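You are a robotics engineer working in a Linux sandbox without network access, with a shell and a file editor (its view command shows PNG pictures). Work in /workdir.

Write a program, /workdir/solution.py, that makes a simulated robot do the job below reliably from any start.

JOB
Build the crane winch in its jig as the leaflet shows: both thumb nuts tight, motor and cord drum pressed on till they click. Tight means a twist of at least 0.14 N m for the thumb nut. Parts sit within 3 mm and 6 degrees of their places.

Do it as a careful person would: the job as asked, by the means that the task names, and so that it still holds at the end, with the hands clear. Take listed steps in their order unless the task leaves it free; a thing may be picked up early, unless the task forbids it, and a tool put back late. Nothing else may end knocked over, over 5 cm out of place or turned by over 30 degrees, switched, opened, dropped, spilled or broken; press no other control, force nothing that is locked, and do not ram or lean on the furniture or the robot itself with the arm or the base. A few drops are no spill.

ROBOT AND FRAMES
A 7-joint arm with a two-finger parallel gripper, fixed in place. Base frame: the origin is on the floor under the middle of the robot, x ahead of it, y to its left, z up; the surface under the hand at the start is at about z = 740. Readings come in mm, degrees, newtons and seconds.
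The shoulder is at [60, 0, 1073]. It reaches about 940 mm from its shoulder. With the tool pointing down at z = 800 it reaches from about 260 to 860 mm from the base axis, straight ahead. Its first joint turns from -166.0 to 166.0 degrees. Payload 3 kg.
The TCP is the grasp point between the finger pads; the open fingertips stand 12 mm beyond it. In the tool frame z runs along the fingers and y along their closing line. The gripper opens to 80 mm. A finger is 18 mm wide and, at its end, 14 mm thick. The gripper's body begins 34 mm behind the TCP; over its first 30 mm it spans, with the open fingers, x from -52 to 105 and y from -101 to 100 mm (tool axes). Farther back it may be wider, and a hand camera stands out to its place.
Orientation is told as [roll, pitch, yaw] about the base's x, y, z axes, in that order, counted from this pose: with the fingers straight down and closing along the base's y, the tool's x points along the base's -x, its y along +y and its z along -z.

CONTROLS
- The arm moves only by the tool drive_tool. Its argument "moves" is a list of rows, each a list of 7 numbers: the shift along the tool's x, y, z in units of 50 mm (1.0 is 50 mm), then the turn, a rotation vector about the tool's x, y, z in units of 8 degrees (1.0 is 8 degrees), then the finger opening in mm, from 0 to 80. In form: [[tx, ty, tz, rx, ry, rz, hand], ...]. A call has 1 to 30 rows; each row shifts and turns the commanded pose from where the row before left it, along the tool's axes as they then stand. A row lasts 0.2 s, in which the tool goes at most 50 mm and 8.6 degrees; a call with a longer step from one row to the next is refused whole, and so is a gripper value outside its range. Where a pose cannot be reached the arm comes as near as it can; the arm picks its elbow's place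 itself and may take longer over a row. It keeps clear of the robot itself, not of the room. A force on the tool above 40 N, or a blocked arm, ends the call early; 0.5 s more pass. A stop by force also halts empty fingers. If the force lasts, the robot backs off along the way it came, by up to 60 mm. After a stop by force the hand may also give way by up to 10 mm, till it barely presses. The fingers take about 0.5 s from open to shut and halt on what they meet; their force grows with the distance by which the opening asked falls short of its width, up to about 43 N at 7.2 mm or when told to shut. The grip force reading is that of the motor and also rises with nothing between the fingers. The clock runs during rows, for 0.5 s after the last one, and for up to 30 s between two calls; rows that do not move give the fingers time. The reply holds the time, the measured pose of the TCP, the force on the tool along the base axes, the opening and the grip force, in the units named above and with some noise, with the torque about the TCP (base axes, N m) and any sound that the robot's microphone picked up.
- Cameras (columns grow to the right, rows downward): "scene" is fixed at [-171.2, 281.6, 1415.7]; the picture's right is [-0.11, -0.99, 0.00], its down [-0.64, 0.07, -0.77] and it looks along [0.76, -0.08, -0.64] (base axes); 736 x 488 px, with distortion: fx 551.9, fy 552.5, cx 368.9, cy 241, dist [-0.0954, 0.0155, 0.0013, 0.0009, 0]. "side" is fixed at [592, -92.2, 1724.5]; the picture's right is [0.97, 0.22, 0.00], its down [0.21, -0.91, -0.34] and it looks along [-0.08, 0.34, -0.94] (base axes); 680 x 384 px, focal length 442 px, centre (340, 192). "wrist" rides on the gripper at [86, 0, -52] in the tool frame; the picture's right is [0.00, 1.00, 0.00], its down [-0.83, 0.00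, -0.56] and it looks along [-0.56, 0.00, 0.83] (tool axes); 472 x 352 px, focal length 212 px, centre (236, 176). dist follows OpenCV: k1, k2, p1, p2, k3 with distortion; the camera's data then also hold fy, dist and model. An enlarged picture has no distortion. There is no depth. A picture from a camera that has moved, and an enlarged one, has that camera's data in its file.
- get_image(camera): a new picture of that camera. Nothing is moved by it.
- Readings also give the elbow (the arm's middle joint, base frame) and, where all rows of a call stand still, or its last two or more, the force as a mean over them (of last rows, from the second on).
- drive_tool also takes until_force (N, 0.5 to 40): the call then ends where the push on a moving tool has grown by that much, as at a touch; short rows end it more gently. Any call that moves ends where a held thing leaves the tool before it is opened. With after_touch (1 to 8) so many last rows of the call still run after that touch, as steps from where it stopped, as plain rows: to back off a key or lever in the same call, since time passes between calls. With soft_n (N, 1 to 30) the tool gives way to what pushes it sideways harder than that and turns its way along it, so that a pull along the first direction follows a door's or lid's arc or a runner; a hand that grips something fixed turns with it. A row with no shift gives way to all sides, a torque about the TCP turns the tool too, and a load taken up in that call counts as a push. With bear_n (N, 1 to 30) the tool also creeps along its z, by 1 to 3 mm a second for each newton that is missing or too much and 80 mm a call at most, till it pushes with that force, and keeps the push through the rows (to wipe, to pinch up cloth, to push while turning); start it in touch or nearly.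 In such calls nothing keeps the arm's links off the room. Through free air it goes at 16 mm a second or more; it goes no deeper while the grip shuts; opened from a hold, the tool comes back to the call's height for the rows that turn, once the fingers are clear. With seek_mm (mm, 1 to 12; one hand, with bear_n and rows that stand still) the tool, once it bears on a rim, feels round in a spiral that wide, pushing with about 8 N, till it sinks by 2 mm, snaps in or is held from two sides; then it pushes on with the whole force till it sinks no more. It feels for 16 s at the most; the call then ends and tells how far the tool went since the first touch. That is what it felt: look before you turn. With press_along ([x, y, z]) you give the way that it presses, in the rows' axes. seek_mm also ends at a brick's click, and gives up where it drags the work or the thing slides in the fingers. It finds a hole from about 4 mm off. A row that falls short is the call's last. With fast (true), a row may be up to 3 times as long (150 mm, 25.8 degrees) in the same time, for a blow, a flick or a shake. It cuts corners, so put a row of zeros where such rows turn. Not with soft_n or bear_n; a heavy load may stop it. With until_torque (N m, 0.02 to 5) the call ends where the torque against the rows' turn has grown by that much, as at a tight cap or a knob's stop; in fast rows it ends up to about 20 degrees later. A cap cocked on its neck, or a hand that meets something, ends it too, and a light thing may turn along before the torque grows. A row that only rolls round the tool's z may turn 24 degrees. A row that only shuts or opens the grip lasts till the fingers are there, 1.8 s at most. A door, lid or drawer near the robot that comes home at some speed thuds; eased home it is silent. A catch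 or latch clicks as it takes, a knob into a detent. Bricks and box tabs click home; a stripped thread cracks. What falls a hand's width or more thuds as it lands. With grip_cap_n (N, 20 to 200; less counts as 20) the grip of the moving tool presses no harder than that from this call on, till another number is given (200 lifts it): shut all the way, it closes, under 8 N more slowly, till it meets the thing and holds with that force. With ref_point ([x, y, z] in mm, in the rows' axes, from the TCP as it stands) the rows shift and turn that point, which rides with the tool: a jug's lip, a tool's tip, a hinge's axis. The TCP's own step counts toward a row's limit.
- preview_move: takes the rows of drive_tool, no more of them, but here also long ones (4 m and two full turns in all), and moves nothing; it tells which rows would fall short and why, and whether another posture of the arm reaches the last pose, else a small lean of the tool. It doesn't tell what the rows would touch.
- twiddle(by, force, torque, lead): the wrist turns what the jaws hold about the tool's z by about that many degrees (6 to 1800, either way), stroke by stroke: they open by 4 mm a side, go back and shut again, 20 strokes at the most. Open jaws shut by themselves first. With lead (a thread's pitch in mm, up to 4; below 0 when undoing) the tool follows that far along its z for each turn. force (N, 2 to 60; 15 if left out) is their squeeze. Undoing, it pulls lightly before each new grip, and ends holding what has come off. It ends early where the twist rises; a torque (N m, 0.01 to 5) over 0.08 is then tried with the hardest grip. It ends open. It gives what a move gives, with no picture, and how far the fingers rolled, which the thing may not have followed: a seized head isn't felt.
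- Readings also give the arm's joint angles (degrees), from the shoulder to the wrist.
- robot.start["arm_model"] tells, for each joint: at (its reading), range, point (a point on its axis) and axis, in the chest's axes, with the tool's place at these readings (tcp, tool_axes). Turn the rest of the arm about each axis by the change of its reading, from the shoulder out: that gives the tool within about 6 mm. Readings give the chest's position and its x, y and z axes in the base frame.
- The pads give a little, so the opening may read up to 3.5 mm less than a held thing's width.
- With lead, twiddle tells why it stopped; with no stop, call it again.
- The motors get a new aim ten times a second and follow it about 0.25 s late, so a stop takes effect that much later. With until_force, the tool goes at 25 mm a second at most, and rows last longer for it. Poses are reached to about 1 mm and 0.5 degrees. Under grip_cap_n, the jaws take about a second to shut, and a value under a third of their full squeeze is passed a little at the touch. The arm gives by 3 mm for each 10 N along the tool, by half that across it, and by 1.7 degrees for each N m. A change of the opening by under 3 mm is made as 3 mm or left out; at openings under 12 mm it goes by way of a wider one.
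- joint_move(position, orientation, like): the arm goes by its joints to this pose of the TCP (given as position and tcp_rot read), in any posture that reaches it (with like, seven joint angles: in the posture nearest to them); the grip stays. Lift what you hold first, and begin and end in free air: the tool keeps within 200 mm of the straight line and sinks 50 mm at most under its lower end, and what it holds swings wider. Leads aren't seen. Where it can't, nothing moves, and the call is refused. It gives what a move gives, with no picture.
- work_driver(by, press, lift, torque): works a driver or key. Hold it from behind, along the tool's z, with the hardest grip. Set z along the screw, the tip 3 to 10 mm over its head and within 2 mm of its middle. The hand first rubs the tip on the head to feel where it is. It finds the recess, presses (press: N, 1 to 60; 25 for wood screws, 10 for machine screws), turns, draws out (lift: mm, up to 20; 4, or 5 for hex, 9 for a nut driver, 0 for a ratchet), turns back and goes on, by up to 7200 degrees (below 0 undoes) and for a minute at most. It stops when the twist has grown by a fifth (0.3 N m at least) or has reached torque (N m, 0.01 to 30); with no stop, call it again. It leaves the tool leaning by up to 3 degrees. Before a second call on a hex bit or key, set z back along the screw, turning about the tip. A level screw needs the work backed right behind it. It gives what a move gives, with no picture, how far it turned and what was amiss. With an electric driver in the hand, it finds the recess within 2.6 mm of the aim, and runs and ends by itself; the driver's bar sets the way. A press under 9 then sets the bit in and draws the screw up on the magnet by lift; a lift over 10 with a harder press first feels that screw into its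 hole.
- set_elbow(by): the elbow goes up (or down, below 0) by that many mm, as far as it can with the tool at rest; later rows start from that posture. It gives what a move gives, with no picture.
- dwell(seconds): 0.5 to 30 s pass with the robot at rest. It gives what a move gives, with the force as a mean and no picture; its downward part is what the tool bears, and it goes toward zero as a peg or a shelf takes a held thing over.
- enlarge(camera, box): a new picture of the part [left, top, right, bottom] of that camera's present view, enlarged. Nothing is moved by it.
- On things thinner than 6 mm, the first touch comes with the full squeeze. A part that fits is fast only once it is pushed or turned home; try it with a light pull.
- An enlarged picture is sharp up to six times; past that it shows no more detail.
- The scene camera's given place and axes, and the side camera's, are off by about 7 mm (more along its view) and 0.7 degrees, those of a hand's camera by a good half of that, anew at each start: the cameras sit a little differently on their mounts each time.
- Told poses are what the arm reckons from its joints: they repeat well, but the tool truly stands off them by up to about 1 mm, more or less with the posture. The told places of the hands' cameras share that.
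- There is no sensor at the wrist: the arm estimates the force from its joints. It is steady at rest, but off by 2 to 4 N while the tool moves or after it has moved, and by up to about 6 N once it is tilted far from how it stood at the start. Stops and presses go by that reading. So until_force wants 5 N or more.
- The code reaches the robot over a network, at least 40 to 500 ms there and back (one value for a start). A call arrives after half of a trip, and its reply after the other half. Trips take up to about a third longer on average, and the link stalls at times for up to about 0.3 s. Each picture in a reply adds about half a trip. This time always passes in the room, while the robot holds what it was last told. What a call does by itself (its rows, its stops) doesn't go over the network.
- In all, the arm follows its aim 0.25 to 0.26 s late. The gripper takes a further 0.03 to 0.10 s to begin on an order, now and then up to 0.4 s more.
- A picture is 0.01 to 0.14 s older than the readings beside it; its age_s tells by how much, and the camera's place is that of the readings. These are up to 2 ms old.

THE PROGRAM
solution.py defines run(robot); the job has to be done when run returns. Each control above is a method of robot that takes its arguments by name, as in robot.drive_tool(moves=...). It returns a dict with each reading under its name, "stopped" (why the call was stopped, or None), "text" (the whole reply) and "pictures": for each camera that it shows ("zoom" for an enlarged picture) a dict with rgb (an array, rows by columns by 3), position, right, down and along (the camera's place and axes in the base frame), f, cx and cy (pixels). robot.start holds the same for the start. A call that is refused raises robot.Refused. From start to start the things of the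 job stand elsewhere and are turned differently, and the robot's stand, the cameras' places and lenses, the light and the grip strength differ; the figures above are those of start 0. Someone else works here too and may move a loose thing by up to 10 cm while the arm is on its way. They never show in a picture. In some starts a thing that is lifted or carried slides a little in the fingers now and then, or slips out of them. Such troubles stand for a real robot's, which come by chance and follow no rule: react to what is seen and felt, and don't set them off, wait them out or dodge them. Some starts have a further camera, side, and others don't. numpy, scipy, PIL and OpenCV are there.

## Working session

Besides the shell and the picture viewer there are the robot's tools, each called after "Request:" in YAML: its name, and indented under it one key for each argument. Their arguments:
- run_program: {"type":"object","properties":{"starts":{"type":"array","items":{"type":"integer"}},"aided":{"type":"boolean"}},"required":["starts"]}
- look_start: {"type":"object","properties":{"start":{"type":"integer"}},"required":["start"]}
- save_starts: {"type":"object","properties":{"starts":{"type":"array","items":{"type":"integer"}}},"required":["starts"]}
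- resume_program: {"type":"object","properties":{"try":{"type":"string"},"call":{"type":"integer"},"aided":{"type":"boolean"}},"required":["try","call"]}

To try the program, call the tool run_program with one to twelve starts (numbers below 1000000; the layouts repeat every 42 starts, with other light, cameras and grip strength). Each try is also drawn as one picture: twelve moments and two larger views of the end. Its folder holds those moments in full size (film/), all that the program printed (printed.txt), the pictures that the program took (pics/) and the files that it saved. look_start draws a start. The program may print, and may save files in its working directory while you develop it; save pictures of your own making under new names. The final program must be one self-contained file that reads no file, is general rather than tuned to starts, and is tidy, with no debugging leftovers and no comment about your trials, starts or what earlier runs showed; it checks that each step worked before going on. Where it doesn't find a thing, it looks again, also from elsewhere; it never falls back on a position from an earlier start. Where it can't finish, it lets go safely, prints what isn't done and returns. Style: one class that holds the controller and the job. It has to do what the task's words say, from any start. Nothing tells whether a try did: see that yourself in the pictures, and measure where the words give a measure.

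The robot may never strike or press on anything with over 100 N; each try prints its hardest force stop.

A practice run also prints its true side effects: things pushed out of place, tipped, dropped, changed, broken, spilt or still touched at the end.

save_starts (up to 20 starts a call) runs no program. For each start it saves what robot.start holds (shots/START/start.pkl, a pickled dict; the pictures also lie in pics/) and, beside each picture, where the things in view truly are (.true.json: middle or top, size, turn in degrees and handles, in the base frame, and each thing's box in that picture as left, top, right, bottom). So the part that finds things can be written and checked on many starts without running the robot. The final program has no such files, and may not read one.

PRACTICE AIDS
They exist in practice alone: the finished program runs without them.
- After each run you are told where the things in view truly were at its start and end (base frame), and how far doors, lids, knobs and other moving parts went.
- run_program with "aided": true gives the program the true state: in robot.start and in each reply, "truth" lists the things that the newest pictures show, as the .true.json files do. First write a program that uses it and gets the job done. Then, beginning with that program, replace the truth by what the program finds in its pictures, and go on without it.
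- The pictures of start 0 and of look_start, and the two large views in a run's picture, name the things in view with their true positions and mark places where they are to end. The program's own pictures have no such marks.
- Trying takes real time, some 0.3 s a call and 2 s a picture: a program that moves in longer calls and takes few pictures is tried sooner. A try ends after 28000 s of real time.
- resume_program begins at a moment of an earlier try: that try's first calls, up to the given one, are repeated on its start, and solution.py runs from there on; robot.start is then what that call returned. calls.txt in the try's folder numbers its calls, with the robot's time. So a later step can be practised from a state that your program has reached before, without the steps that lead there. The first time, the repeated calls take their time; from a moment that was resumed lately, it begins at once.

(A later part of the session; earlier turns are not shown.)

```bash
cd /workdir && wc -l src/* && cat src/a_geo.py src/b_parts.py
```

```text
  190 src/a_geo.py
  131 src/b_parts.py
  144 src/c_arm.py
  185 src/d_vision.py
  240 src/e_survey.py
  185 src/f_handle.py
  158 src/g_seat.py
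   43 src/h_job.py
    3 src/z_run.py
 1279 total
"""Builds the crane winch in its jig.

Parts are spotted by colour, measured by fitting their edges in the wrist camera's pictures,
and set in place by touch. Lengths are in mm, angles in degrees, poses are 4 x 4 matrices.
The hand's frame has its origin at the TCP, z up the fingers and y along their closing line;
the wrist camera looks along its x.
"""
from collections import namedtuple
from contextlib import suppress
from itertools import product

import cv2
import numpy as np
from numpy.linalg import inv, norm
from scipy.optimize import least_squares
from scipy.spatial.transform import Rotation

Box = namedtuple("Box", "x0 x1 y0 y1 z0 z1 edges", defaults=["tbv"])
Rod = namedtuple("Rod", "x y r z0 z1 edges teeth tip flat", defaults=["tbv", 0, 0, 99])
Picture = namedtuple("Picture", "camera f centre image hand width")
Grip = namedtuple("Grip", "x z yaws width cost", defaults=[0])


def twist(v):
    """The pose made of a shift v[:3] and a rotation vector v[3:]."""
    pose = np.eye(4)
    pose[:3, :3] = Rotation.from_rotvec(np.radians(v[3:6])).as_matrix()
    pose[:3, 3] = v[:3]
    return pose


def untwist(pose):
    return np.r_[pose[:3, 3], np.degrees(Rotation.from_matrix(pose[:3, :3]).as_rotvec())]


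def frame(x=0.0, y=0.0, z=0.0, yaw=0.0):
    return twist([x, y, z, 0.0, 0.0, yaw])


def lean(pitch, roll=0.0):
    return twist([0.0, 0.0, 0.0, roll, pitch, 0.0])


def raised(pose, by):
    return frame(z=by) @ pose


def apply(pose, points):
    return np.asarray(points, float) @ pose[:3, :3].T + pose[:3, 3]


def wrap(angle):
    return (angle + 180) % 360 - 180


def yaw_of(pose):
    return np.degrees(np.arctan2(pose[1, 0] - pose[0, 1], pose[0, 0] + pose[1, 1]))


def tilt_of(pose):
    return np.degrees(np.arccos(np.clip(pose[2, 2], -1, 1)))


def octant(normals):
    """For each normal the nearest of eight directions in a half turn."""
    return np.round(np.arctan2(normals[:, 1], normals[:, 0]) * 8 / np.pi).astype(int) % 8


def grid(reach, height, step):
    """The points of a block about the origin."""
    return np.array(list(product(*(np.arange(-(r // step), r // step + 1) * step for r in (reach, reach, height)))))


def ring(x, y, r, z):
    return Rod(x, y, r, z, z, "t")


def bore(r, z0, z1):
    return [ring(0, 0, r, z0), ring(0, 0, r, z1)]


def outline(shape, step, eye=None):
    """Points and directions along the top (t), bottom (b) and upright (v) edges of a shape."""
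    points, along = [], []

    def line(a, b):
        a, b = np.array(a, float), np.array(b, float)
        length = norm(b - a)
        trim = min(0.2, 2.0 / length)
        s = np.linspace(trim, 1 - trim, int(min(length / step, 40)) + 2)
        points.append(a + s[:, None] * (b - a))
        along.append(np.tile((b - a) / length, (len(s), 1)))

    for s in shape:
        levels = [z for z, key in ((s.z1, "t"), (s.z0, "b")) if key in s.edges or eye is None]
        if isinstance(s, Box):
            corners = [(s.x0, s.y0), (s.x1, s.y0), (s.x1, s.y1), (s.x0, s.y1)]
            for a, b in zip(corners, corners[1:] + corners[:1]):
                for z in levels:
                    line((*a, z), (*b, z))
                if "v" in s.edges:
                    line((*a, s.z0), (*a, s.z1))
            continue
        if s.teeth:
            a = (np.arange(s.teeth)[:, None] + (-0.14, 0.14, 0.33, 0.67)).ravel() * 2 * np.pi / s.teeth
            r = np.tile((s.tip, s.tip, s.r, s.r), s.teeth)
            for z, every in ((s.z1, 1), (s.z0, 4)):
                corners = np.c_[s.x + r * np.cos(a), s.y + r * np.sin(a), np.full(len(a), z)]
                sides = (np.roll(corners, -1, 0) - corners)[::every]
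                points.append(corners[::every] + sides / 2)
                along.append(sides / norm(sides, axis=1, keepdims=True))
            continue
        a = np.linspace(0, 2 * np.pi, int(np.clip(2 * np.pi * s.r / step, 12, 120)), endpoint=False)
        y = np.clip(s.r * np.sin(a), -s.flat, s.flat)
        for z in levels:
            points.append(np.c_[s.x + s.r * np.cos(a), s.y + y, np.full(len(a), z)])
            along.append(np.c_[-np.sin(a), np.cos(a) * (np.abs(y) < s.flat), np.zeros(len(a))])
        if "v" not in s.edges:
            continue
        sides = np.arange(4) * np.pi / 2
        if eye is not None:
            dx, dy = eye[0] - s.x, eye[1] - s.y
            if np.hypot(dx, dy) < 2 * s.r:
                continue
            sides = np.arctan2(dy, dx) + np.array([-1, 1]) * np.arccos(s.r / np.hypot(dx, dy))
        for b in sides:
            y = np.clip(s.r * np.sin(b), -s.flat, s.flat)
            foot = (s.x + np.sign(np.cos(b)) * np.sqrt(max(s.r ** 2 - y ** 2, 0)), s.y + y)
            line((*foot, s.z0), (*foot, s.z1))
    return np.vstack(points), np.vstack(along)


def hidden(shape, eye, points, grow):
    """Tells which points the shape, grown by so many mm, hides from the eye."""
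    ray = eye - points
    ray[np.abs(ray) < 1e-9] = 1e-9
    out = np.zeros(len(points), bool)
    for s in shape:
        if s.z1 == s.z0:
            continue
        slabs = [(2, s.z0, s.z1)]
        near, far = np.zeros(len(points)), np.ones(len(points))
        if isinstance(s, Box):
            slabs += [(0, s.x0, s.x1), (1, s.y0, s.y1)]
        else:
            slabs.append((1, s.y - s.flat, s.y + s.flat))
            o = points[:, :2] - (s.x, s.y)
            a, b = (ray[:, :2] ** 2).sum(1), (o * ray[:, :2]).sum(1)
            root = np.sqrt(np.maximum(b * b - a * ((o ** 2).sum(1) - (s.r + grow) ** 2), 0))
            near, far = np.maximum(near, (-b - root) / a), np.minimum(far, (-b + root) / a)
        for k, low, high in slabs:
            t0, t1 = (low - grow - points[:, k]) / ray[:, k], (high + grow - points[:, k]) / ray[:, k]
            near, far = np.maximum(near, np.minimum(t0, t1)), np.minimum(far, np.maximum(t0, t1))
        out |= near < far
    return out


def distance(shape, points):
    """How far the nearest point is from the shape; below zero where it is inside."""
    nearest = np.inf
    for s in shape:
        up = np.abs(points[:, 2] - (s.z0 + s.z1) / 2) - (s.z1 - s.z0) / 2
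        if isinstance(s, Box):
            out = np.c_[np.abs(points[:, 0] - (s.x0 + s.x1) / 2) - (s.x1 - s.x0) / 2,
                        np.abs(points[:, 1] - (s.y0 + s.y1) / 2) - (s.y1 - s.y0) / 2, up]
        else:
            out = np.c_[np.hypot(points[:, 0] - s.x, points[:, 1] - s.y) - s.r, up]
        gaps = norm(np.maximum(out, 0), axis=1) + np.minimum(out.max(1), 0)
        nearest = min(nearest, gaps.min(initial=np.inf))
    return nearest


def mirrored(*boxes):
    """The boxes and their mirror images across y = 0."""
    return [b for box in boxes for b in (box, box._replace(y0=-box.y1, y1=-box.y0))]


def fingers(width, bulge=0.0):
    half = width / 2
    return mirrored(Box(-9, 9, half - bulge, half + 14.5, -12, 9), Box(-10.5, 10.5, half + 1, half + 27, 8, 40))


def shaft(length):
    return [Rod(0, 0, 2, 0.7, length - 0.7), Rod(0, 0, 1.3, 0, length, "t")]


def gear(teeth, root, tip, z0, z1):
    return [Rod(0, 0, root, z0, z1, "", teeth, tip), Rod(0, 0, 4.5, 0, 19.7), *bore(2.15, 0, 19.7)]


# The hand without its fingers: palm, connector, camera and wrist.
PALM = [Box(-26, 26, -101, 101, 34, 100), Box(22, 52, -22, 22, 42, 100), Box(-110, -74, -20, 20, 40, 90),
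        Box(-90, 0, -25, 25, 60, 100), Rod(0, 0, 60, 100, 330)]
MOUNT = frame(-86.38, 0, 51.0) @ lean(-34.22) @ frame(yaw=90) @ lean(0, 180)
VIEW = np.array([472, 352])
FOCUS = 211.7
SHOULDER = np.array([60.0, 0.0, 1073.0])
TOOL_AXES = np.array([-1, 1, -1, -1, 1, -1])
TABLE = 740.0

BOSSES = (-20, 4, 30)
STUDS = (-67, 67)
SOCKET = -40.6
SHAPES = {
    "jig": [Box(-99.8, 99.8, -45.8, 45.8, 0, 10, "t"), Box(76.9, 82.3, -20, 20, 10, 17),
            *mirrored(Box(56.2, 72.2, 28.7, 34.1, 10, 17), Box(-72.2, -56.2, 28.7, 34.1, 10, 17),
                      Box(-82.3, -76.9, 8, 24, 10, 17))],
    "tray": [Box(-99.7, 99.7, -47.8, 47.8, 0, 6, "tb"), Rod(68, 27.5, 9.8, 6, 16.4),
             *(Rod(x, 30.5, 5.9, 6, 16.4) for x in (-75, -30, 15))],
    "case": [Box(-76.1, 76.1, -28, 28, 0, 3.2, "b"), Box(-73.6, 73.6, -25.5, 25.5, 0, 3.2, "t"),
             *mirrored(Box(-76.1, 76.1, 25.5, 28, 0, 13, "t")),
             Box(-76.1, -73.6, -28, 28, 0, 13, "t"), Box(73.6, 76.1, -28, 28, 0, 13, "t"),
             Box(-86, -76.1, -6.5, 6.5, 0, 4.2),
             *(s for x in BOSSES for s in (Rod(x, 0, 5.8, 3.2, 11.8), ring(x, 0, 2.1, 11.8))),
             *(s for x in STUDS for s in (Rod(x, 0, 5.6, 3.2, 32.7), Rod(x, 0, 2.5, 32.7, 45.8, "tv")))],
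    "bridge": [Box(-76.1, 76.1, -17.1, 17.1, 0, 3, "tb"), ring(SOCKET, 0, 4.1, 3),
               *mirrored(Box(-26, 10, 14.6, 17.1, 3, 12.3, "tv"), Box(-51.3, -29.9, 8.2, 10, 3, 13, "tb")),
               Box(-53.1, -51.3, -10, 10, 3, 13), Box(-29.9, -28.1, -10, 10, 3, 13),
               *(ring(x, 0, 2.25, 3) for x in BOSSES), *(ring(x, 0, 2.8, 3) for x in STUDS)],
    "left shaft": shaft(35),
    "middle shaft": shaft(35),
    "long shaft": shaft(58),
    "red gear": gear(40, 19.0, 21.05, 3.05, 7.6),
    "green gear": gear(36, 17.0, 19.05, 9.1, 13.6) + [Rod(0, 0, 6.2, 2.6, 9.1, "bv")],
    "white gear": gear(56, 17.5, 18.8, 14.9, 19.45) + [Rod(0, 0, 6.2, 8.6, 14.9, "bv")],
    "left nut": [Rod(0, 0, 6, 0.5, 5.2, "bv"), Rod(0, 0, 9.4, 5.2, 14, "", 24, 10.17), *bore(2.77, 0.5, 14)],
    "motor": [Rod(0, 0, 10, 9.7, 28.7, flat=7.55), Rod(0, 0, 10, 28.7, 33.7, "tv", flat=7.55),
              Box(-6.55, 6.55, -7.55, 7.55, 9.7, 28.7, "v"), Rod(0, 0, 4.9, 33.7, 36, "t"), ring(0, 0, 1, 37.1),
              Rod(0, 0, 3, 0.4, 5.6), Rod(0, 0, 3, 8, 9.7, "b")],
    "spacer": [Rod(0, 0, 7, 0.2, 7.9), *bore(2.25, 0.2, 7.9)],
    "drum": [Rod(0, 0, 15, 0, 3), Rod(0, 0, 10.7, 3, 16.8, "bv"), Rod(0, 0, 15, 16.8, 20),
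             ring(0, 0, 7.1, 20), Rod(0, 0, 5, 20, 24, "t"), ring(0, 0, 2.1, 0)],
}
SHAPES["right nut"] = SHAPES["left nut"]
CLOUDS = {name: outline(shape, 4)[0] for name, shape in SHAPES.items()}
MIDDLES = {name: (cloud.min(0) + cloud.max(0)) / 2 for name, cloud in CLOUDS.items()}
TOOTHLESS = {name: [Rod(s.x, s.y, (s.r + s.tip) / 2, s.z0, s.z1) if getattr(s, "teeth", 0) else s for s in shape]
             for name, shape in SHAPES.items()}
MOTOR_DOT = np.array([0, -7.55, 24.7])
LEAFLET_SLOPE = np.tan(np.radians(28))

# Colours as log(R/G), log(B/G) and log brightness, all relative to the green mat.
MAT_TINT = (-0.22, -0.19)
COLOURS = {"mat": (0, 0, 0), "yellow": (0.5, -1.3, 0.2), "brass": (0.42, -0.66, 0.2), "orange": (0.8, -0.6, 0.1),
           "red": (1.4, 0, -0.2), "green": (-0.7, -0.5, -0.2), "blue": (-0.29, 0.73, -0.2),
           "grey": (0.24, 0.15, 0.3), "black": (0.24, 0.15, -1.07)}

PAINT = {"tray": "black", "case": "yellow", "bridge": "yellow", "red gear": "red", "green gear": "green",
         "left nut": "brass", "right nut": "brass", "spacer": "orange", "drum": "blue"}

# How things look on the mat: half length, half width, height of what is seen.
LOOKS = {"jig": (100, 46, 8), "tray": (100, 48, 5), "case": (77, 29, 8), "bridge": (76, 17, 3),
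         "drum": (15, 15, 15), "spacer": (6, 6, 5), "left nut": (9, 9, 10), "right nut": (9, 9, 10)}

TRAY_SLOTS = {"left shaft": frame(15, 30.5, 6), "middle shaft": frame(-30, 30.5, 6),
              "long shaft": frame(-75, 30.5, 6), "red gear": frame(0, -20, 6), "green gear": frame(65, -20, 6),
              "white gear": frame(-65, -20, 6), "motor": frame(68, 27.5, 8)}

# The steps in the leaflet's order: each part's seat in the case (the case's is in the jig), how far above
# its seat it first meets something, and how far above it may stay under a light push.
SEATS = {"case": (frame(0, 0, 10), 7, 2), "left shaft": (frame(-20, 0, 3.2), 8.6, 2),
         "middle shaft": (frame(4, 0, 3.2), 8.6, 2), "long shaft": (frame(30, 0, 3.2), 8.6, 2),
         "red gear": (frame(30, 0, 11.8), 49.4, 2), "green gear": (frame(4, 0, 11.8), 26.4, 2),
         "white gear": (frame(-20, 0, 11.8), 26.4, 2), "bridge": (frame(0, 0, 32.7), 28.5, 2.5),
         "left nut": (frame(-67, 0, 35.7), 10.1, 7.5), "right nut": (frame(67, 0, 35.7), 10.1, 7.5),
         "motor": (frame(SOCKET, 0, 26.6), 9.8, 6), "spacer": (frame(30, 0, 35.7), 25.5, 2.5),
         "drum": (frame(30, 0, 45), 16.2, 5)}
STROKE = 200
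PITCH = 0.8
# The twists in N m at which a nut's last strokes stop; a weak grip slips before the higher one.
TWISTS = (0.3, 0.3, 0.3, 0.17, 0.17, 0.17)
KEYED = ("case", "bridge", "motor")
PRESSED = ("motor", "drum")
NUTS = ("left nut", "right nut")
SHAFTS = ("left shaft", "middle shaft", "long shaft")
PLATES = ("case", "bridge")
REVERSIBLE = (*SHAFTS, "spacer")
SLENDER = (*SHAFTS, "motor")
PECKS = ((0, 0), (0.9, 0), (-0.9, 0), (0, 0.9), (0, -0.9), (0, 0), (1.9, 0), (-1.9, 0), (1.1, 1.2), (-1.1, -1.2),
         (1.1, -1.2), (-1.1, 1.2), (3, 0), (-3, 0))
AXLES = {"red gear": "long shaft", "green gear": "middle shaft", "white gear": "left shaft", "bridge": "long shaft",
         "spacer": "long shaft", "drum": "long shaft"}

# Grips: where along the part, the fingertips' height over its foot, the hand's yaws, the width held.
ANY_YAW = range(0, 360, 15)
GRIPS = {"case": [Grip(0, 1.8, (0, 180), 56), Grip(-67, 15, ANY_YAW, 11.2, 8), Grip(67, 15, ANY_YAW, 11.2, 8)],
         "left shaft": [Grip(0, 19, ANY_YAW, 4)], "middle shaft": [Grip(0, 19, ANY_YAW, 4)],
         "long shaft": [Grip(0, 36, ANY_YAW, 4)], "red gear": [Grip(0, 9, ANY_YAW, 9)],
         "green gear": [Grip(0, 3.5, ANY_YAW, 36)], "white gear": [Grip(0, 7, ANY_YAW, 36)],
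         "bridge": [Grip(-7, 1.5, (0, 180), 34.2), Grip(SOCKET, 4.5, (90, 270), 25, 8)],
         "left nut": [Grip(0, 2, ANY_YAW, 19.7)], "right nut": [Grip(0, 2, ANY_YAW, 19.7)],
         "motor": [Grip(0, 21, (0, 180), 15.2)], "spacer": [Grip(0, 1.5, ANY_YAW, 14)],
         "drum": [Grip(0, 2, ANY_YAW, 30)]}

# Grips for a part that has tumbled, with the height of the point that the pads take.
TUMBLED_GRIPS = {"case": [Grip(0, 10, (0, 180), 56), *(Grip(x, 27, ANY_YAW, 11.2, 8) for x in STUDS)],
                 "left shaft": [Grip(0, 28, ANY_YAW, 4), Grip(0, 18, ANY_YAW, 4, 8)],
                 "long shaft": [Grip(0, 46, ANY_YAW, 4), Grip(0, 29, ANY_YAW, 4, 8)],
                 "red gear": [Grip(0, 5.3, ANY_YAW, 41)], "green gear": [Grip(0, 11.3, ANY_YAW, 37)],
                 "white gear": [Grip(0, 17.2, ANY_YAW, 37)],
                 "bridge": [Grip(-7, 10, (0, 180), 34.2), Grip(SOCKET, 11, (90, 270), 25, 8)],
                 "left nut": [Grip(0, 9.6, ANY_YAW, 19.7)],
                 "motor": [Grip(0, 29, (0, 180), 15.2), Grip(0, 29, (90, 270), 20, 4)],
                 "spacer": [Grip(0, 4, ANY_YAW, 14)], "drum": [Grip(0, 10, ANY_YAW, 30)]}
TUMBLED_GRIPS.update({"middle shaft": TUMBLED_GRIPS["left shaft"], "right nut": TUMBLED_GRIPS["left nut"]})
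# How far the hand may pitch with its fingertips at the table.
PITCH_RANGE = (-25.5, 45.5)


def attitudes(name):
    """The ways in which a dropped part may have come to rest."""
    if name in PLATES:
        tilts = ((0, 0), (9, 0), (-9, 0), (0, 17), (0, -17))
        return [frame(yaw=yaw) @ lean(*tilt) for yaw in range(0, 360, 5) for tilt in tilts]
    step = 9 if name in SHAFTS else 15
    return [frame(yaw=yaw) @ lean(tilt) @ frame(yaw=spin)
            for tilt in range(0, 91 if name in REVERSIBLE else 181, step)
            for yaw in np.linspace(0, 360, int(360 * np.sin(np.radians(tilt)) / step) + 1, endpoint=False)
            for spin in (range(0, 180, 45) if name == "motor" else [0])]
```

```bash
cd /workdir && cat src/c_arm.py src/d_vision.py
```

```text
class WinchBuilder:
    def __init__(self, robot):
        self.robot = robot
        self.random = np.random.default_rng(0)
        self.mount_error = np.eye(4)
        self.floor = frame(z=TABLE)
        self.leaflet = np.zeros((0, 3))
        self.pose = {}
        self.on_tray = list(TRAY_SLOTS)
        self.built = []
        self.astray = set()
        self.held = None
        self.taken = self.in_hand = np.eye(4)
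        self.opening = 80.0
        self.grip_width = 0.0
        self.clicked = False
        self.read(robot.start)
        self.aim = self.hand

    # ------------------------------------------------------------------ the arm

    def read(self, reply):
        self.hand = frame(*reply["position"])
        self.hand[:3, :3] = Rotation.from_euler("xyz", reply["tcp_rot"], degrees=True).as_matrix()
        self.width = reply["width"]
        self.torque = reply["torque"][2]
        self.clicked |= any(sound in str(reply.get("heard")) for sound in ("click", "snap"))
        return reply

    @staticmethod
    def azimuth(hand):
        return np.degrees(np.arctan2(hand[1, 3] - SHOULDER[1], hand[0, 3] - SHOULDER[0]))

    def wrist(self, hand):
        """The last joint's angle from the middle of its range."""
        return wrap(self.azimuth(hand) - yaw_of(hand) + 45)

    def strain(self, hand):
        """The cost of a pose for the arm: small where it is easy, infinite where it is out of reach."""
        flange = apply(hand, (0, 0, 207)) - SHOULDER
        out = flange - hand[:3, 2] * (flange @ hand[:3, 2])
        stretch, turn = norm(flange - 88 * out / norm(out)), abs(self.wrist(hand))
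        if stretch > 710 or turn > 142 or np.hypot(*flange[:2]) < 215:
            return np.inf
        return (max(stretch - 675, 0) / 15) ** 2 + (max(turn - 110, 0) / 20) ** 2

    def line(self, start, goal, step):
        """Poses from start to goal, turning the way that keeps the wrist within its range."""
        turn = wrap(self.azimuth(goal) - self.azimuth(start)) - self.wrist(goal) + self.wrist(start)
        first, last = (untwist(frame(yaw=-yaw_of(start) - t) @ p)[3:] for t, p in ((0, start), (turn, goal)))
        shift = goal[:3, 3] - start[:3, 3]
        count = int(max(1, np.ceil(norm(shift) / step), np.ceil((abs(turn) + norm(last - first)) / 8)))
        return [frame(*(start[:3, 3] + k * shift), yaw_of(start) + k * turn)
                @ twist([0, 0, 0, *(first + k * (last - first))]) for k in np.arange(1, count + 1) / count]

    def row(self, motion):
        return [*map(float, motion * TOOL_AXES / (50, 50, 50, 8, 8, 8)), float(self.opening)]

    def run_rows(self, rows, goal, **options):
        """Runs rows that lead to the goal. Tells whether they got through without a stop."""
        stopped = any(self.read(self.robot.drive_tool(moves=rows[k:k + 30], **options))["stopped"]
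                      for k in range(0, len(rows), 30))
        miss = untwist(inv(goal) @ self.hand)
        self.aim = self.hand if stopped or norm(miss[:3]) > 2 or norm(miss[3:]) > 1 else goal
        if self.held and not self.holds():
            raise RuntimeError(f"the {self.held} slipped out of the fingers")
        return not stopped

    def drive(self, *goals, step=40.0, rest=2, **options):
        """Goes through the goals in straight lines. Tells whether it got through without a stop."""
        poses = [self.aim]
        for goal in goals:
            poses += self.line(poses[-1], goal, step)
        poses += poses[-1:] * rest
        return self.run_rows([self.row(untwist(inv(a) @ b)) for a, b in zip(poses, poses[1:])], poses[-1], **options)

    def touch(self, *goals, force=6.0, step=1.5):
        """Goes slowly through the goals. Tells whether it met something."""
        return not self.drive(*goals, step=step, rest=1, until_force=force)

    def settle(self, target, offset, within):
        """Brings a point of the hand over the target; a short hop frees the joints from their friction."""
        for _ in range(2):
            miss = (target - apply(self.hand, offset))[:2]
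            if norm(miss) < within:
                return
            goal = frame(*miss) @ self.aim
            self.drive(raised(goal, 4), goal, step=2)

    def set_fingers(self, opening):
        self.opening = float(np.clip(opening, 0, 80))
        self.drive(rest=3)

    # ------------------------------------------------------------------ keeping clear of things

    def points_of(self, name):
        return apply(self.pose[name], CLOUDS[name])

    def near(self, point):
        return [name for name in self.pose if norm(self.points_of(name) - point, axis=1).min() < 70]

    def scenery(self, names, but=(), shapes=SHAPES):
        return [(shapes[name], self.pose[name]) for name in names if name not in but and name != self.held]

    def obstacles(self, *but):
        names = [name for name in self.pose if name != self.held and name not in but]
        return np.vstack([self.leaflet, *map(self.points_of, names)])

    def clearance(self, hand, opening, points):
        """The gap between the hand and the points, or between its body and the table."""
        near = points[norm(points[:, :2] - hand[:2, 3], axis=1) < 170 + 5 * tilt_of(hand)]
        corners = [c for box in PALM[:3] for c in product(box[0:2], box[2:4], box[4:5])]
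        return min(distance(PALM + fingers(opening), apply(inv(hand), near)),
                   apply(hand, corners)[:, 2].min() - self.floor[2, 3])

    def blocked(self, hand, opening, name):
        """Tells whether the fingertips, on their way down to this pose, meet the table or anything but the part."""
        tips = apply(hand, list(product((-9, 0, 9), [s * (opening / 2 + t) for s in (-1, 1) for t in (0, 14)], [-12])))
        way = np.vstack([tips + (0, 0, height) for height in np.arange(1.2, 40, 2.5)])
        return way[:, 2].min() < self.floor[2, 3] or any(
            distance(shape, apply(inv(pose), way)) < 0 for shape, pose in self.scenery(self.near(hand[:3, 3]), [name]))

    def travel(self, goal):
        """Goes up, across and down, no higher than it takes to pass over everything."""
        points = self.obstacles()
        opening = self.width if self.held else max(self.width, self.opening)

        def clear(hand):
            load = distance(SHAPES[self.held], apply(inv(hand @ self.in_hand), points)) if self.held else np.inf
            return min(self.clearance(hand, opening, points), load) > 9

        height = max(self.aim[2, 3], goal[2, 3])
        route = [raised(self.aim, height - self.aim[2, 3]), raised(goal, height - goal[2, 3])]
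        for _ in range(20):
            if all(map(clear, self.line(*route, 15))):
                break
            route = [raised(pose, 10) for pose in route]
        ends = [self.aim, *route, goal]
        goals = [b for a, b in zip(ends, ends[1:]) if norm(a - b) > 1e-6]
        arrived = self.drive(*goals, step=25 if self.held else 40)
        if arrived and self.aim is self.hand:
            arrived = self.drive(goal, step=20)
        return arrived and norm(goal[:3, 3] - self.hand[:3, 3]) < 10

    # ------------------------------------------------------------------ pictures

    def picture(self, points=None):
        """A wrist picture, enlarged about these points where some are given."""
        low, size = np.zeros(2), VIEW * 1.0
        if points is not None:
            seen = apply(inv(self.hand @ MOUNT @ self.mount_error), points)
            uv = np.clip(VIEW / 2 + FOCUS * seen[:, :2] / np.maximum(seen[:, 2:], 10), 0, VIEW)
            size = VIEW * np.clip(((np.ptp(uv, axis=0) + 30) / VIEW).max(), 1 / 5, 1)
            low = np.clip((uv.min(0) + uv.max(0) - size) / 2, 0, VIEW - size)
        reply = self.robot.enlarge(camera="wrist", box=[float(v) for v in (*low, *(low + size))])
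        return self.develop(reply["pictures"]["zoom"])

    def develop(self, shot):
        camera = np.eye(4)
        camera[:3, :3] = Rotation.from_matrix(np.c_[shot["right"], shot["down"], shot["along"]]).as_matrix()
        camera[:3, 3] = shot["position"]
        image = cv2.GaussianBlur(shot["rgb"].astype(np.float32), (0, 0), 0.8)
        return Picture(camera, shot["f"], np.array([shot["cx"], shot["cy"]]) - 0.5, image, self.hand, self.width)

    def project(self, picture, points):
        seen = apply(inv(picture.camera @ self.mount_error), points)
        return picture.centre + picture.f * seen[:, :2] / np.maximum(seen[:, 2:], 1)

    # ------------------------------------------------------------------ spotting things by colour

    def labels(self, picture, blanked=()):
        """For each pixel the number of the nearest colour; 255 on the fingers and on blanked things."""
        log = np.log(picture.image + 4)
        tint = np.dstack([log[..., 0] - log[..., 1], log[..., 2] - log[..., 1], log.mean(2)])
        mat = np.array([*MAT_TINT, 0])
        for reach in (0.14, 0.08):
            near = norm(tint[..., :2] - mat[:2], axis=2) < reach
            if near.sum() > 500:
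                mat = np.median(tint[near], axis=0)
        gaps = [(((tint - mat - colour) * (1, 1, 0.2)) ** 2).sum(2) for colour in COLOURS.values()]
        labels = np.argmin(gaps, axis=0).astype(np.uint8)
        blanks = [self.points_of(name) for name in blanked]
        if picture.width is not None:
            blanks += [apply(picture.hand, outline([box], 5)[0]) for box in fingers(picture.width, 4)]
        for points in blanks:
            hull = cv2.convexHull(np.clip(self.project(picture, points), -1e4, 1e4).astype(np.int32))
            cv2.fillConvexPoly(labels, hull, 255)
            cv2.polylines(labels, [hull], True, 255, 3)
        return labels

    def chart(self, picture, labels, plane, cell=2.0, cells=500):
        """The labels as they lie in a plane, in a square of cells about the plane's origin."""
        ticks = (np.arange(cells) - cells / 2) * cell
        grid = np.stack([*np.meshgrid(ticks, ticks), np.zeros((cells, cells))], -1).reshape(-1, 3)
        uv = np.clip(self.project(picture, apply(plane, grid)), -10, 1e4).astype(np.float32)
        return cv2.remap(labels, uv.reshape(cells, cells, 2), None, cv2.INTER_NEAREST, borderValue=255)

    @staticmethod
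    def mat_in(chart):
        """The largest patch of the mat's colour."""
        patches = cv2.morphologyEx((chart == 0).astype(np.uint8), cv2.MORPH_OPEN, np.ones((3, 3)))
        count, numbers, stats, _ = cv2.connectedComponentsWithStats(patches, connectivity=4)
        return numbers == 1 + stats[1:, cv2.CC_STAT_AREA].argmax() if count > 1 else patches > 0

    def spots(self, name, picture, blanked=()):
        """Places where a patch of the thing's colour and size lies on the mat, as (score, pose)."""
        length, breadth, height = LOOKS[name]
        chart = self.chart(picture, self.labels(picture, blanked), raised(self.floor, height))
        match = np.float32(chart == list(COLOURS).index(PAINT.get(name, "grey")))
        inner = match - 0.5 * np.float32(chart == 0)
        outer = np.float32(chart == 0) + 0.6 * np.float32(chart == 255) - match
        gap = 2 + height / 2
        x, y = np.meshgrid(*[2.0 * np.arange(-(length + 30) // 2, (length + 30) // 2 + 1)] * 2)
        yaws = np.arange(0, 180, 4) if length > breadth else [0]
        scores = []
        for yaw in np.radians(yaws):
            u, v = x * np.cos(yaw) + y * np.sin(yaw), y * np.cos(yaw) - x * np.sin(yaw)
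            out = np.maximum(abs(u) - length, abs(v) - breadth) if length > breadth else np.hypot(x, y) - length
            body, border = np.float32(out < 0), np.float32((out > gap) & (out < gap + 8))
            scores.append(cv2.filter2D(inner, -1, body / body.sum()) + cv2.filter2D(outer, -1, border / border.sum()))
        best, turn, found = np.max(scores, axis=0), np.argmax(scores, axis=0), []
        while len(found) < 4 and best.max() > 1.15:
            row, column = np.unravel_index(best.argmax(), best.shape)
            place = frame(2 * column - len(best), 2 * row - len(best), 0, yaws[turn[row, column]])
            found.append((float(best.max()), self.floor @ place))
            cv2.circle(best, (int(column), int(row)), int(length * 0.6 + 4), 0, -1)
        return found

    # ------------------------------------------------------------------ measuring things by their edges

    def edges(self, picture, body, others, pivot):
        """The body's visible edge points: pixels, normals, and how they move with the pivot."""
        camera = picture.camera @ self.mount_error
        eye, points, ahead = camera[:3, 3], [], []
        for shape, pose in body:
            step = 5 * norm(pose[:3, 3] - eye) / picture.f
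            p, along = outline(shape, step, apply(inv(pose), eye))
            points.append(apply(pose, p))
            ahead.append(apply(pose, p + 0.01 * along))
        points, ahead = np.vstack(points), np.vstack(ahead)
        uv = self.project(picture, points)
        tangent = self.project(picture, ahead) - uv
        seen = apply(inv(camera), points)
        scale = picture.f / np.maximum(seen[:, 2], 1)
        size = np.array(picture.image.shape[1::-1])
        keep = (uv > 4).all(1) & (uv < size - 5).all(1) & (norm(tangent, axis=1) > 0.0025 * scale)
        screens = [(*b, -0.05) for b in body] + [(*o, 0.7) for o in others]
        for shape, pose, grow in screens + [(fingers(picture.width, 0 if self.held else 1.5), picture.hand, 0.5)]:
            keep[keep] = ~hidden(shape, apply(inv(pose), eye), apply(inv(pose), points[keep]), grow)
        points, uv, tangent, seen, scale = (a[keep] for a in (points, uv, tangent, seen, scale))
        normal = tangent[:, ::-1] * (-1, 1) / norm(tangent, axis=1, keepdims=True)
        flow = scale[:, None, None] * np.dstack([np.tile(np.eye(2), (len(uv), 1, 1)), -seen[:, :2] / seen[:, 2:]])
        local = flow @ camera[:3, :3].T @ pivot[:3, :3]
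        slope = np.dstack([local, np.radians(np.cross(apply(inv(pivot), points)[:, None], local))])
        return uv, normal, slope, scale

    @staticmethod
    def edge_maps(image):
        """How clearly each pixel lies on an edge, for eight directions of the edge's normal."""
        gx, gy = (cv2.Sobel(image, -1, *order, scale=1 / 8) for order in ((1, 0), (0, 1)))
        xx, xy, yy = (gx * gx).sum(2), (gx * gy).sum(2), (gy * gy).sum(2)
        maps = []
        for a in np.arange(8) * np.pi / 8:
            power = np.float32(xx * np.cos(a) ** 2 + xy * np.sin(2 * a) + yy * np.sin(a) ** 2)
            maps.append(power / (power + 25) * (power / (xx + yy + 1e-3)) ** 3)
        return maps

    def hunt(self, picture, uv, normal, slope, spread):
        """The shift within the spread that lays most edge points on edges, by annealed sampling."""
        chosen = self.random.permutation(len(uv))[:350]
        uv, normal, slope = uv[chosen], normal[chosen], slope[chosen] * spread
        way, maps = octant(normal), self.edge_maps(picture.image)
        travel = np.sqrt((slope ** 2).sum(1).mean(0))
        tries = self.random.normal(size=(3000, 6))
        for blur in np.geomspace(max(travel.max() / 6, 1), 1, 5):
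            field = np.array([cv2.GaussianBlur(m, (0, 0), blur) for m in maps])
            at = np.clip(np.rint(uv[..., None] + slope @ tries.T), 0, np.array(field.shape)[:0:-1, None] - 1).astype(np.int16)
            scores = field[way[:, None], at[:, 1], at[:, 0]].mean(0) * (1 - 0.004 * (tries ** 2).sum(1))
            best = tries[np.argsort(-scores)[:100]]
            jitter = np.minimum(1.2 * blur / np.maximum(travel, 1e-6), 0.7)
            tries = np.vstack([best, np.repeat(best, 14, 0) + jitter * self.random.normal(size=(1400, 6))])
        return best[0] * spread

    @staticmethod
    def nearest_edges(image, uv, normal, reach):
        """For each point the offset along its normal to the likeliest edge, and that edge's clarity."""
        steps = np.arange(-np.ceil(reach) - 2, np.ceil(reach) + 2.1, 0.5)
        profile = 0
        for aside in (-1.5, 0, 1.5):
            at = (uv + aside * normal[:, ::-1] * (1, -1))[:, None] + steps[:, None] * normal[:, None]
            profile += cv2.remap(image, np.float32(at), None, cv2.INTER_CUBIC, borderMode=cv2.BORDER_REPLICATE)
        slope = norm(profile[:, 2:] - profile[:, :-2], axis=2) / 3
        left, middle, right, steps = slope[:, :-2], slope[:, 1:-1], slope[:, 2:], steps[2:-2]
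        merit = (middle > left) * (middle >= right) * np.sqrt(middle) * np.exp(-(steps / reach) ** 2)
        at = np.arange(len(uv)), merit.argmax(1)
        offset = steps[at[1]] + 0.25 * (left - right)[at] / np.minimum((left - 2 * middle + right)[at], -1e-6)
        return np.where(merit[at] > 0, offset, 0), (merit[at] > 0) * middle[at] ** 2 / (middle[at] ** 2 + 25)

    def fit(self, body, pictures, spread, pivot, others=()):
        """Lays a body, a list of (shape, pose), on its edges in the pictures.

        It may shift along and turn about the pivot's axes by about the spread.
        Returns the motion and the share of its edges that were found.
        """
        spread = np.maximum(spread, 1e-4)
        shift, motion, support = np.zeros(6), np.eye(4), 0.0
        for reach in (None, 3, 3, 2, 1.5):
            moved = [(shape, motion @ pose) for shape, pose in body]
            views = [(p, *self.edges(p, moved, others, motion @ pivot)) for p in pictures]
            views = [view for view in views if len(view[1]) >= 12]
            if not views:
                return np.eye(4), 0.0
            if reach is None:
                shift = self.hunt(*views[-1][:4], spread)
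            else:
                rows = [(np.einsum("ni,nij->nj", normal, slope), min(1, 30 / len(uv)) / (0.09 + (0.12 * scale) ** 2),
                         *self.nearest_edges(p.image, uv, normal, reach)) for p, uv, normal, slope, scale in views]
                slope, trust, offset, clarity = map(np.concatenate, zip(*rows))
                step = np.zeros(6)
                for _ in range(6):
                    agree = clarity / (1 + ((offset - slope @ step) / (0.5 * reach)) ** 2) ** 2
                    weighted = slope.T * trust * agree
                    step = np.linalg.solve(weighted @ slope + np.diag(spread ** -2),
                                           weighted @ offset - shift / spread ** 2)
                shift = shift + step
                support = float((clarity * (np.abs(offset - slope @ step) < 1)).mean())
            motion = pivot @ twist(shift) @ inv(pivot)
        return motion, support
```

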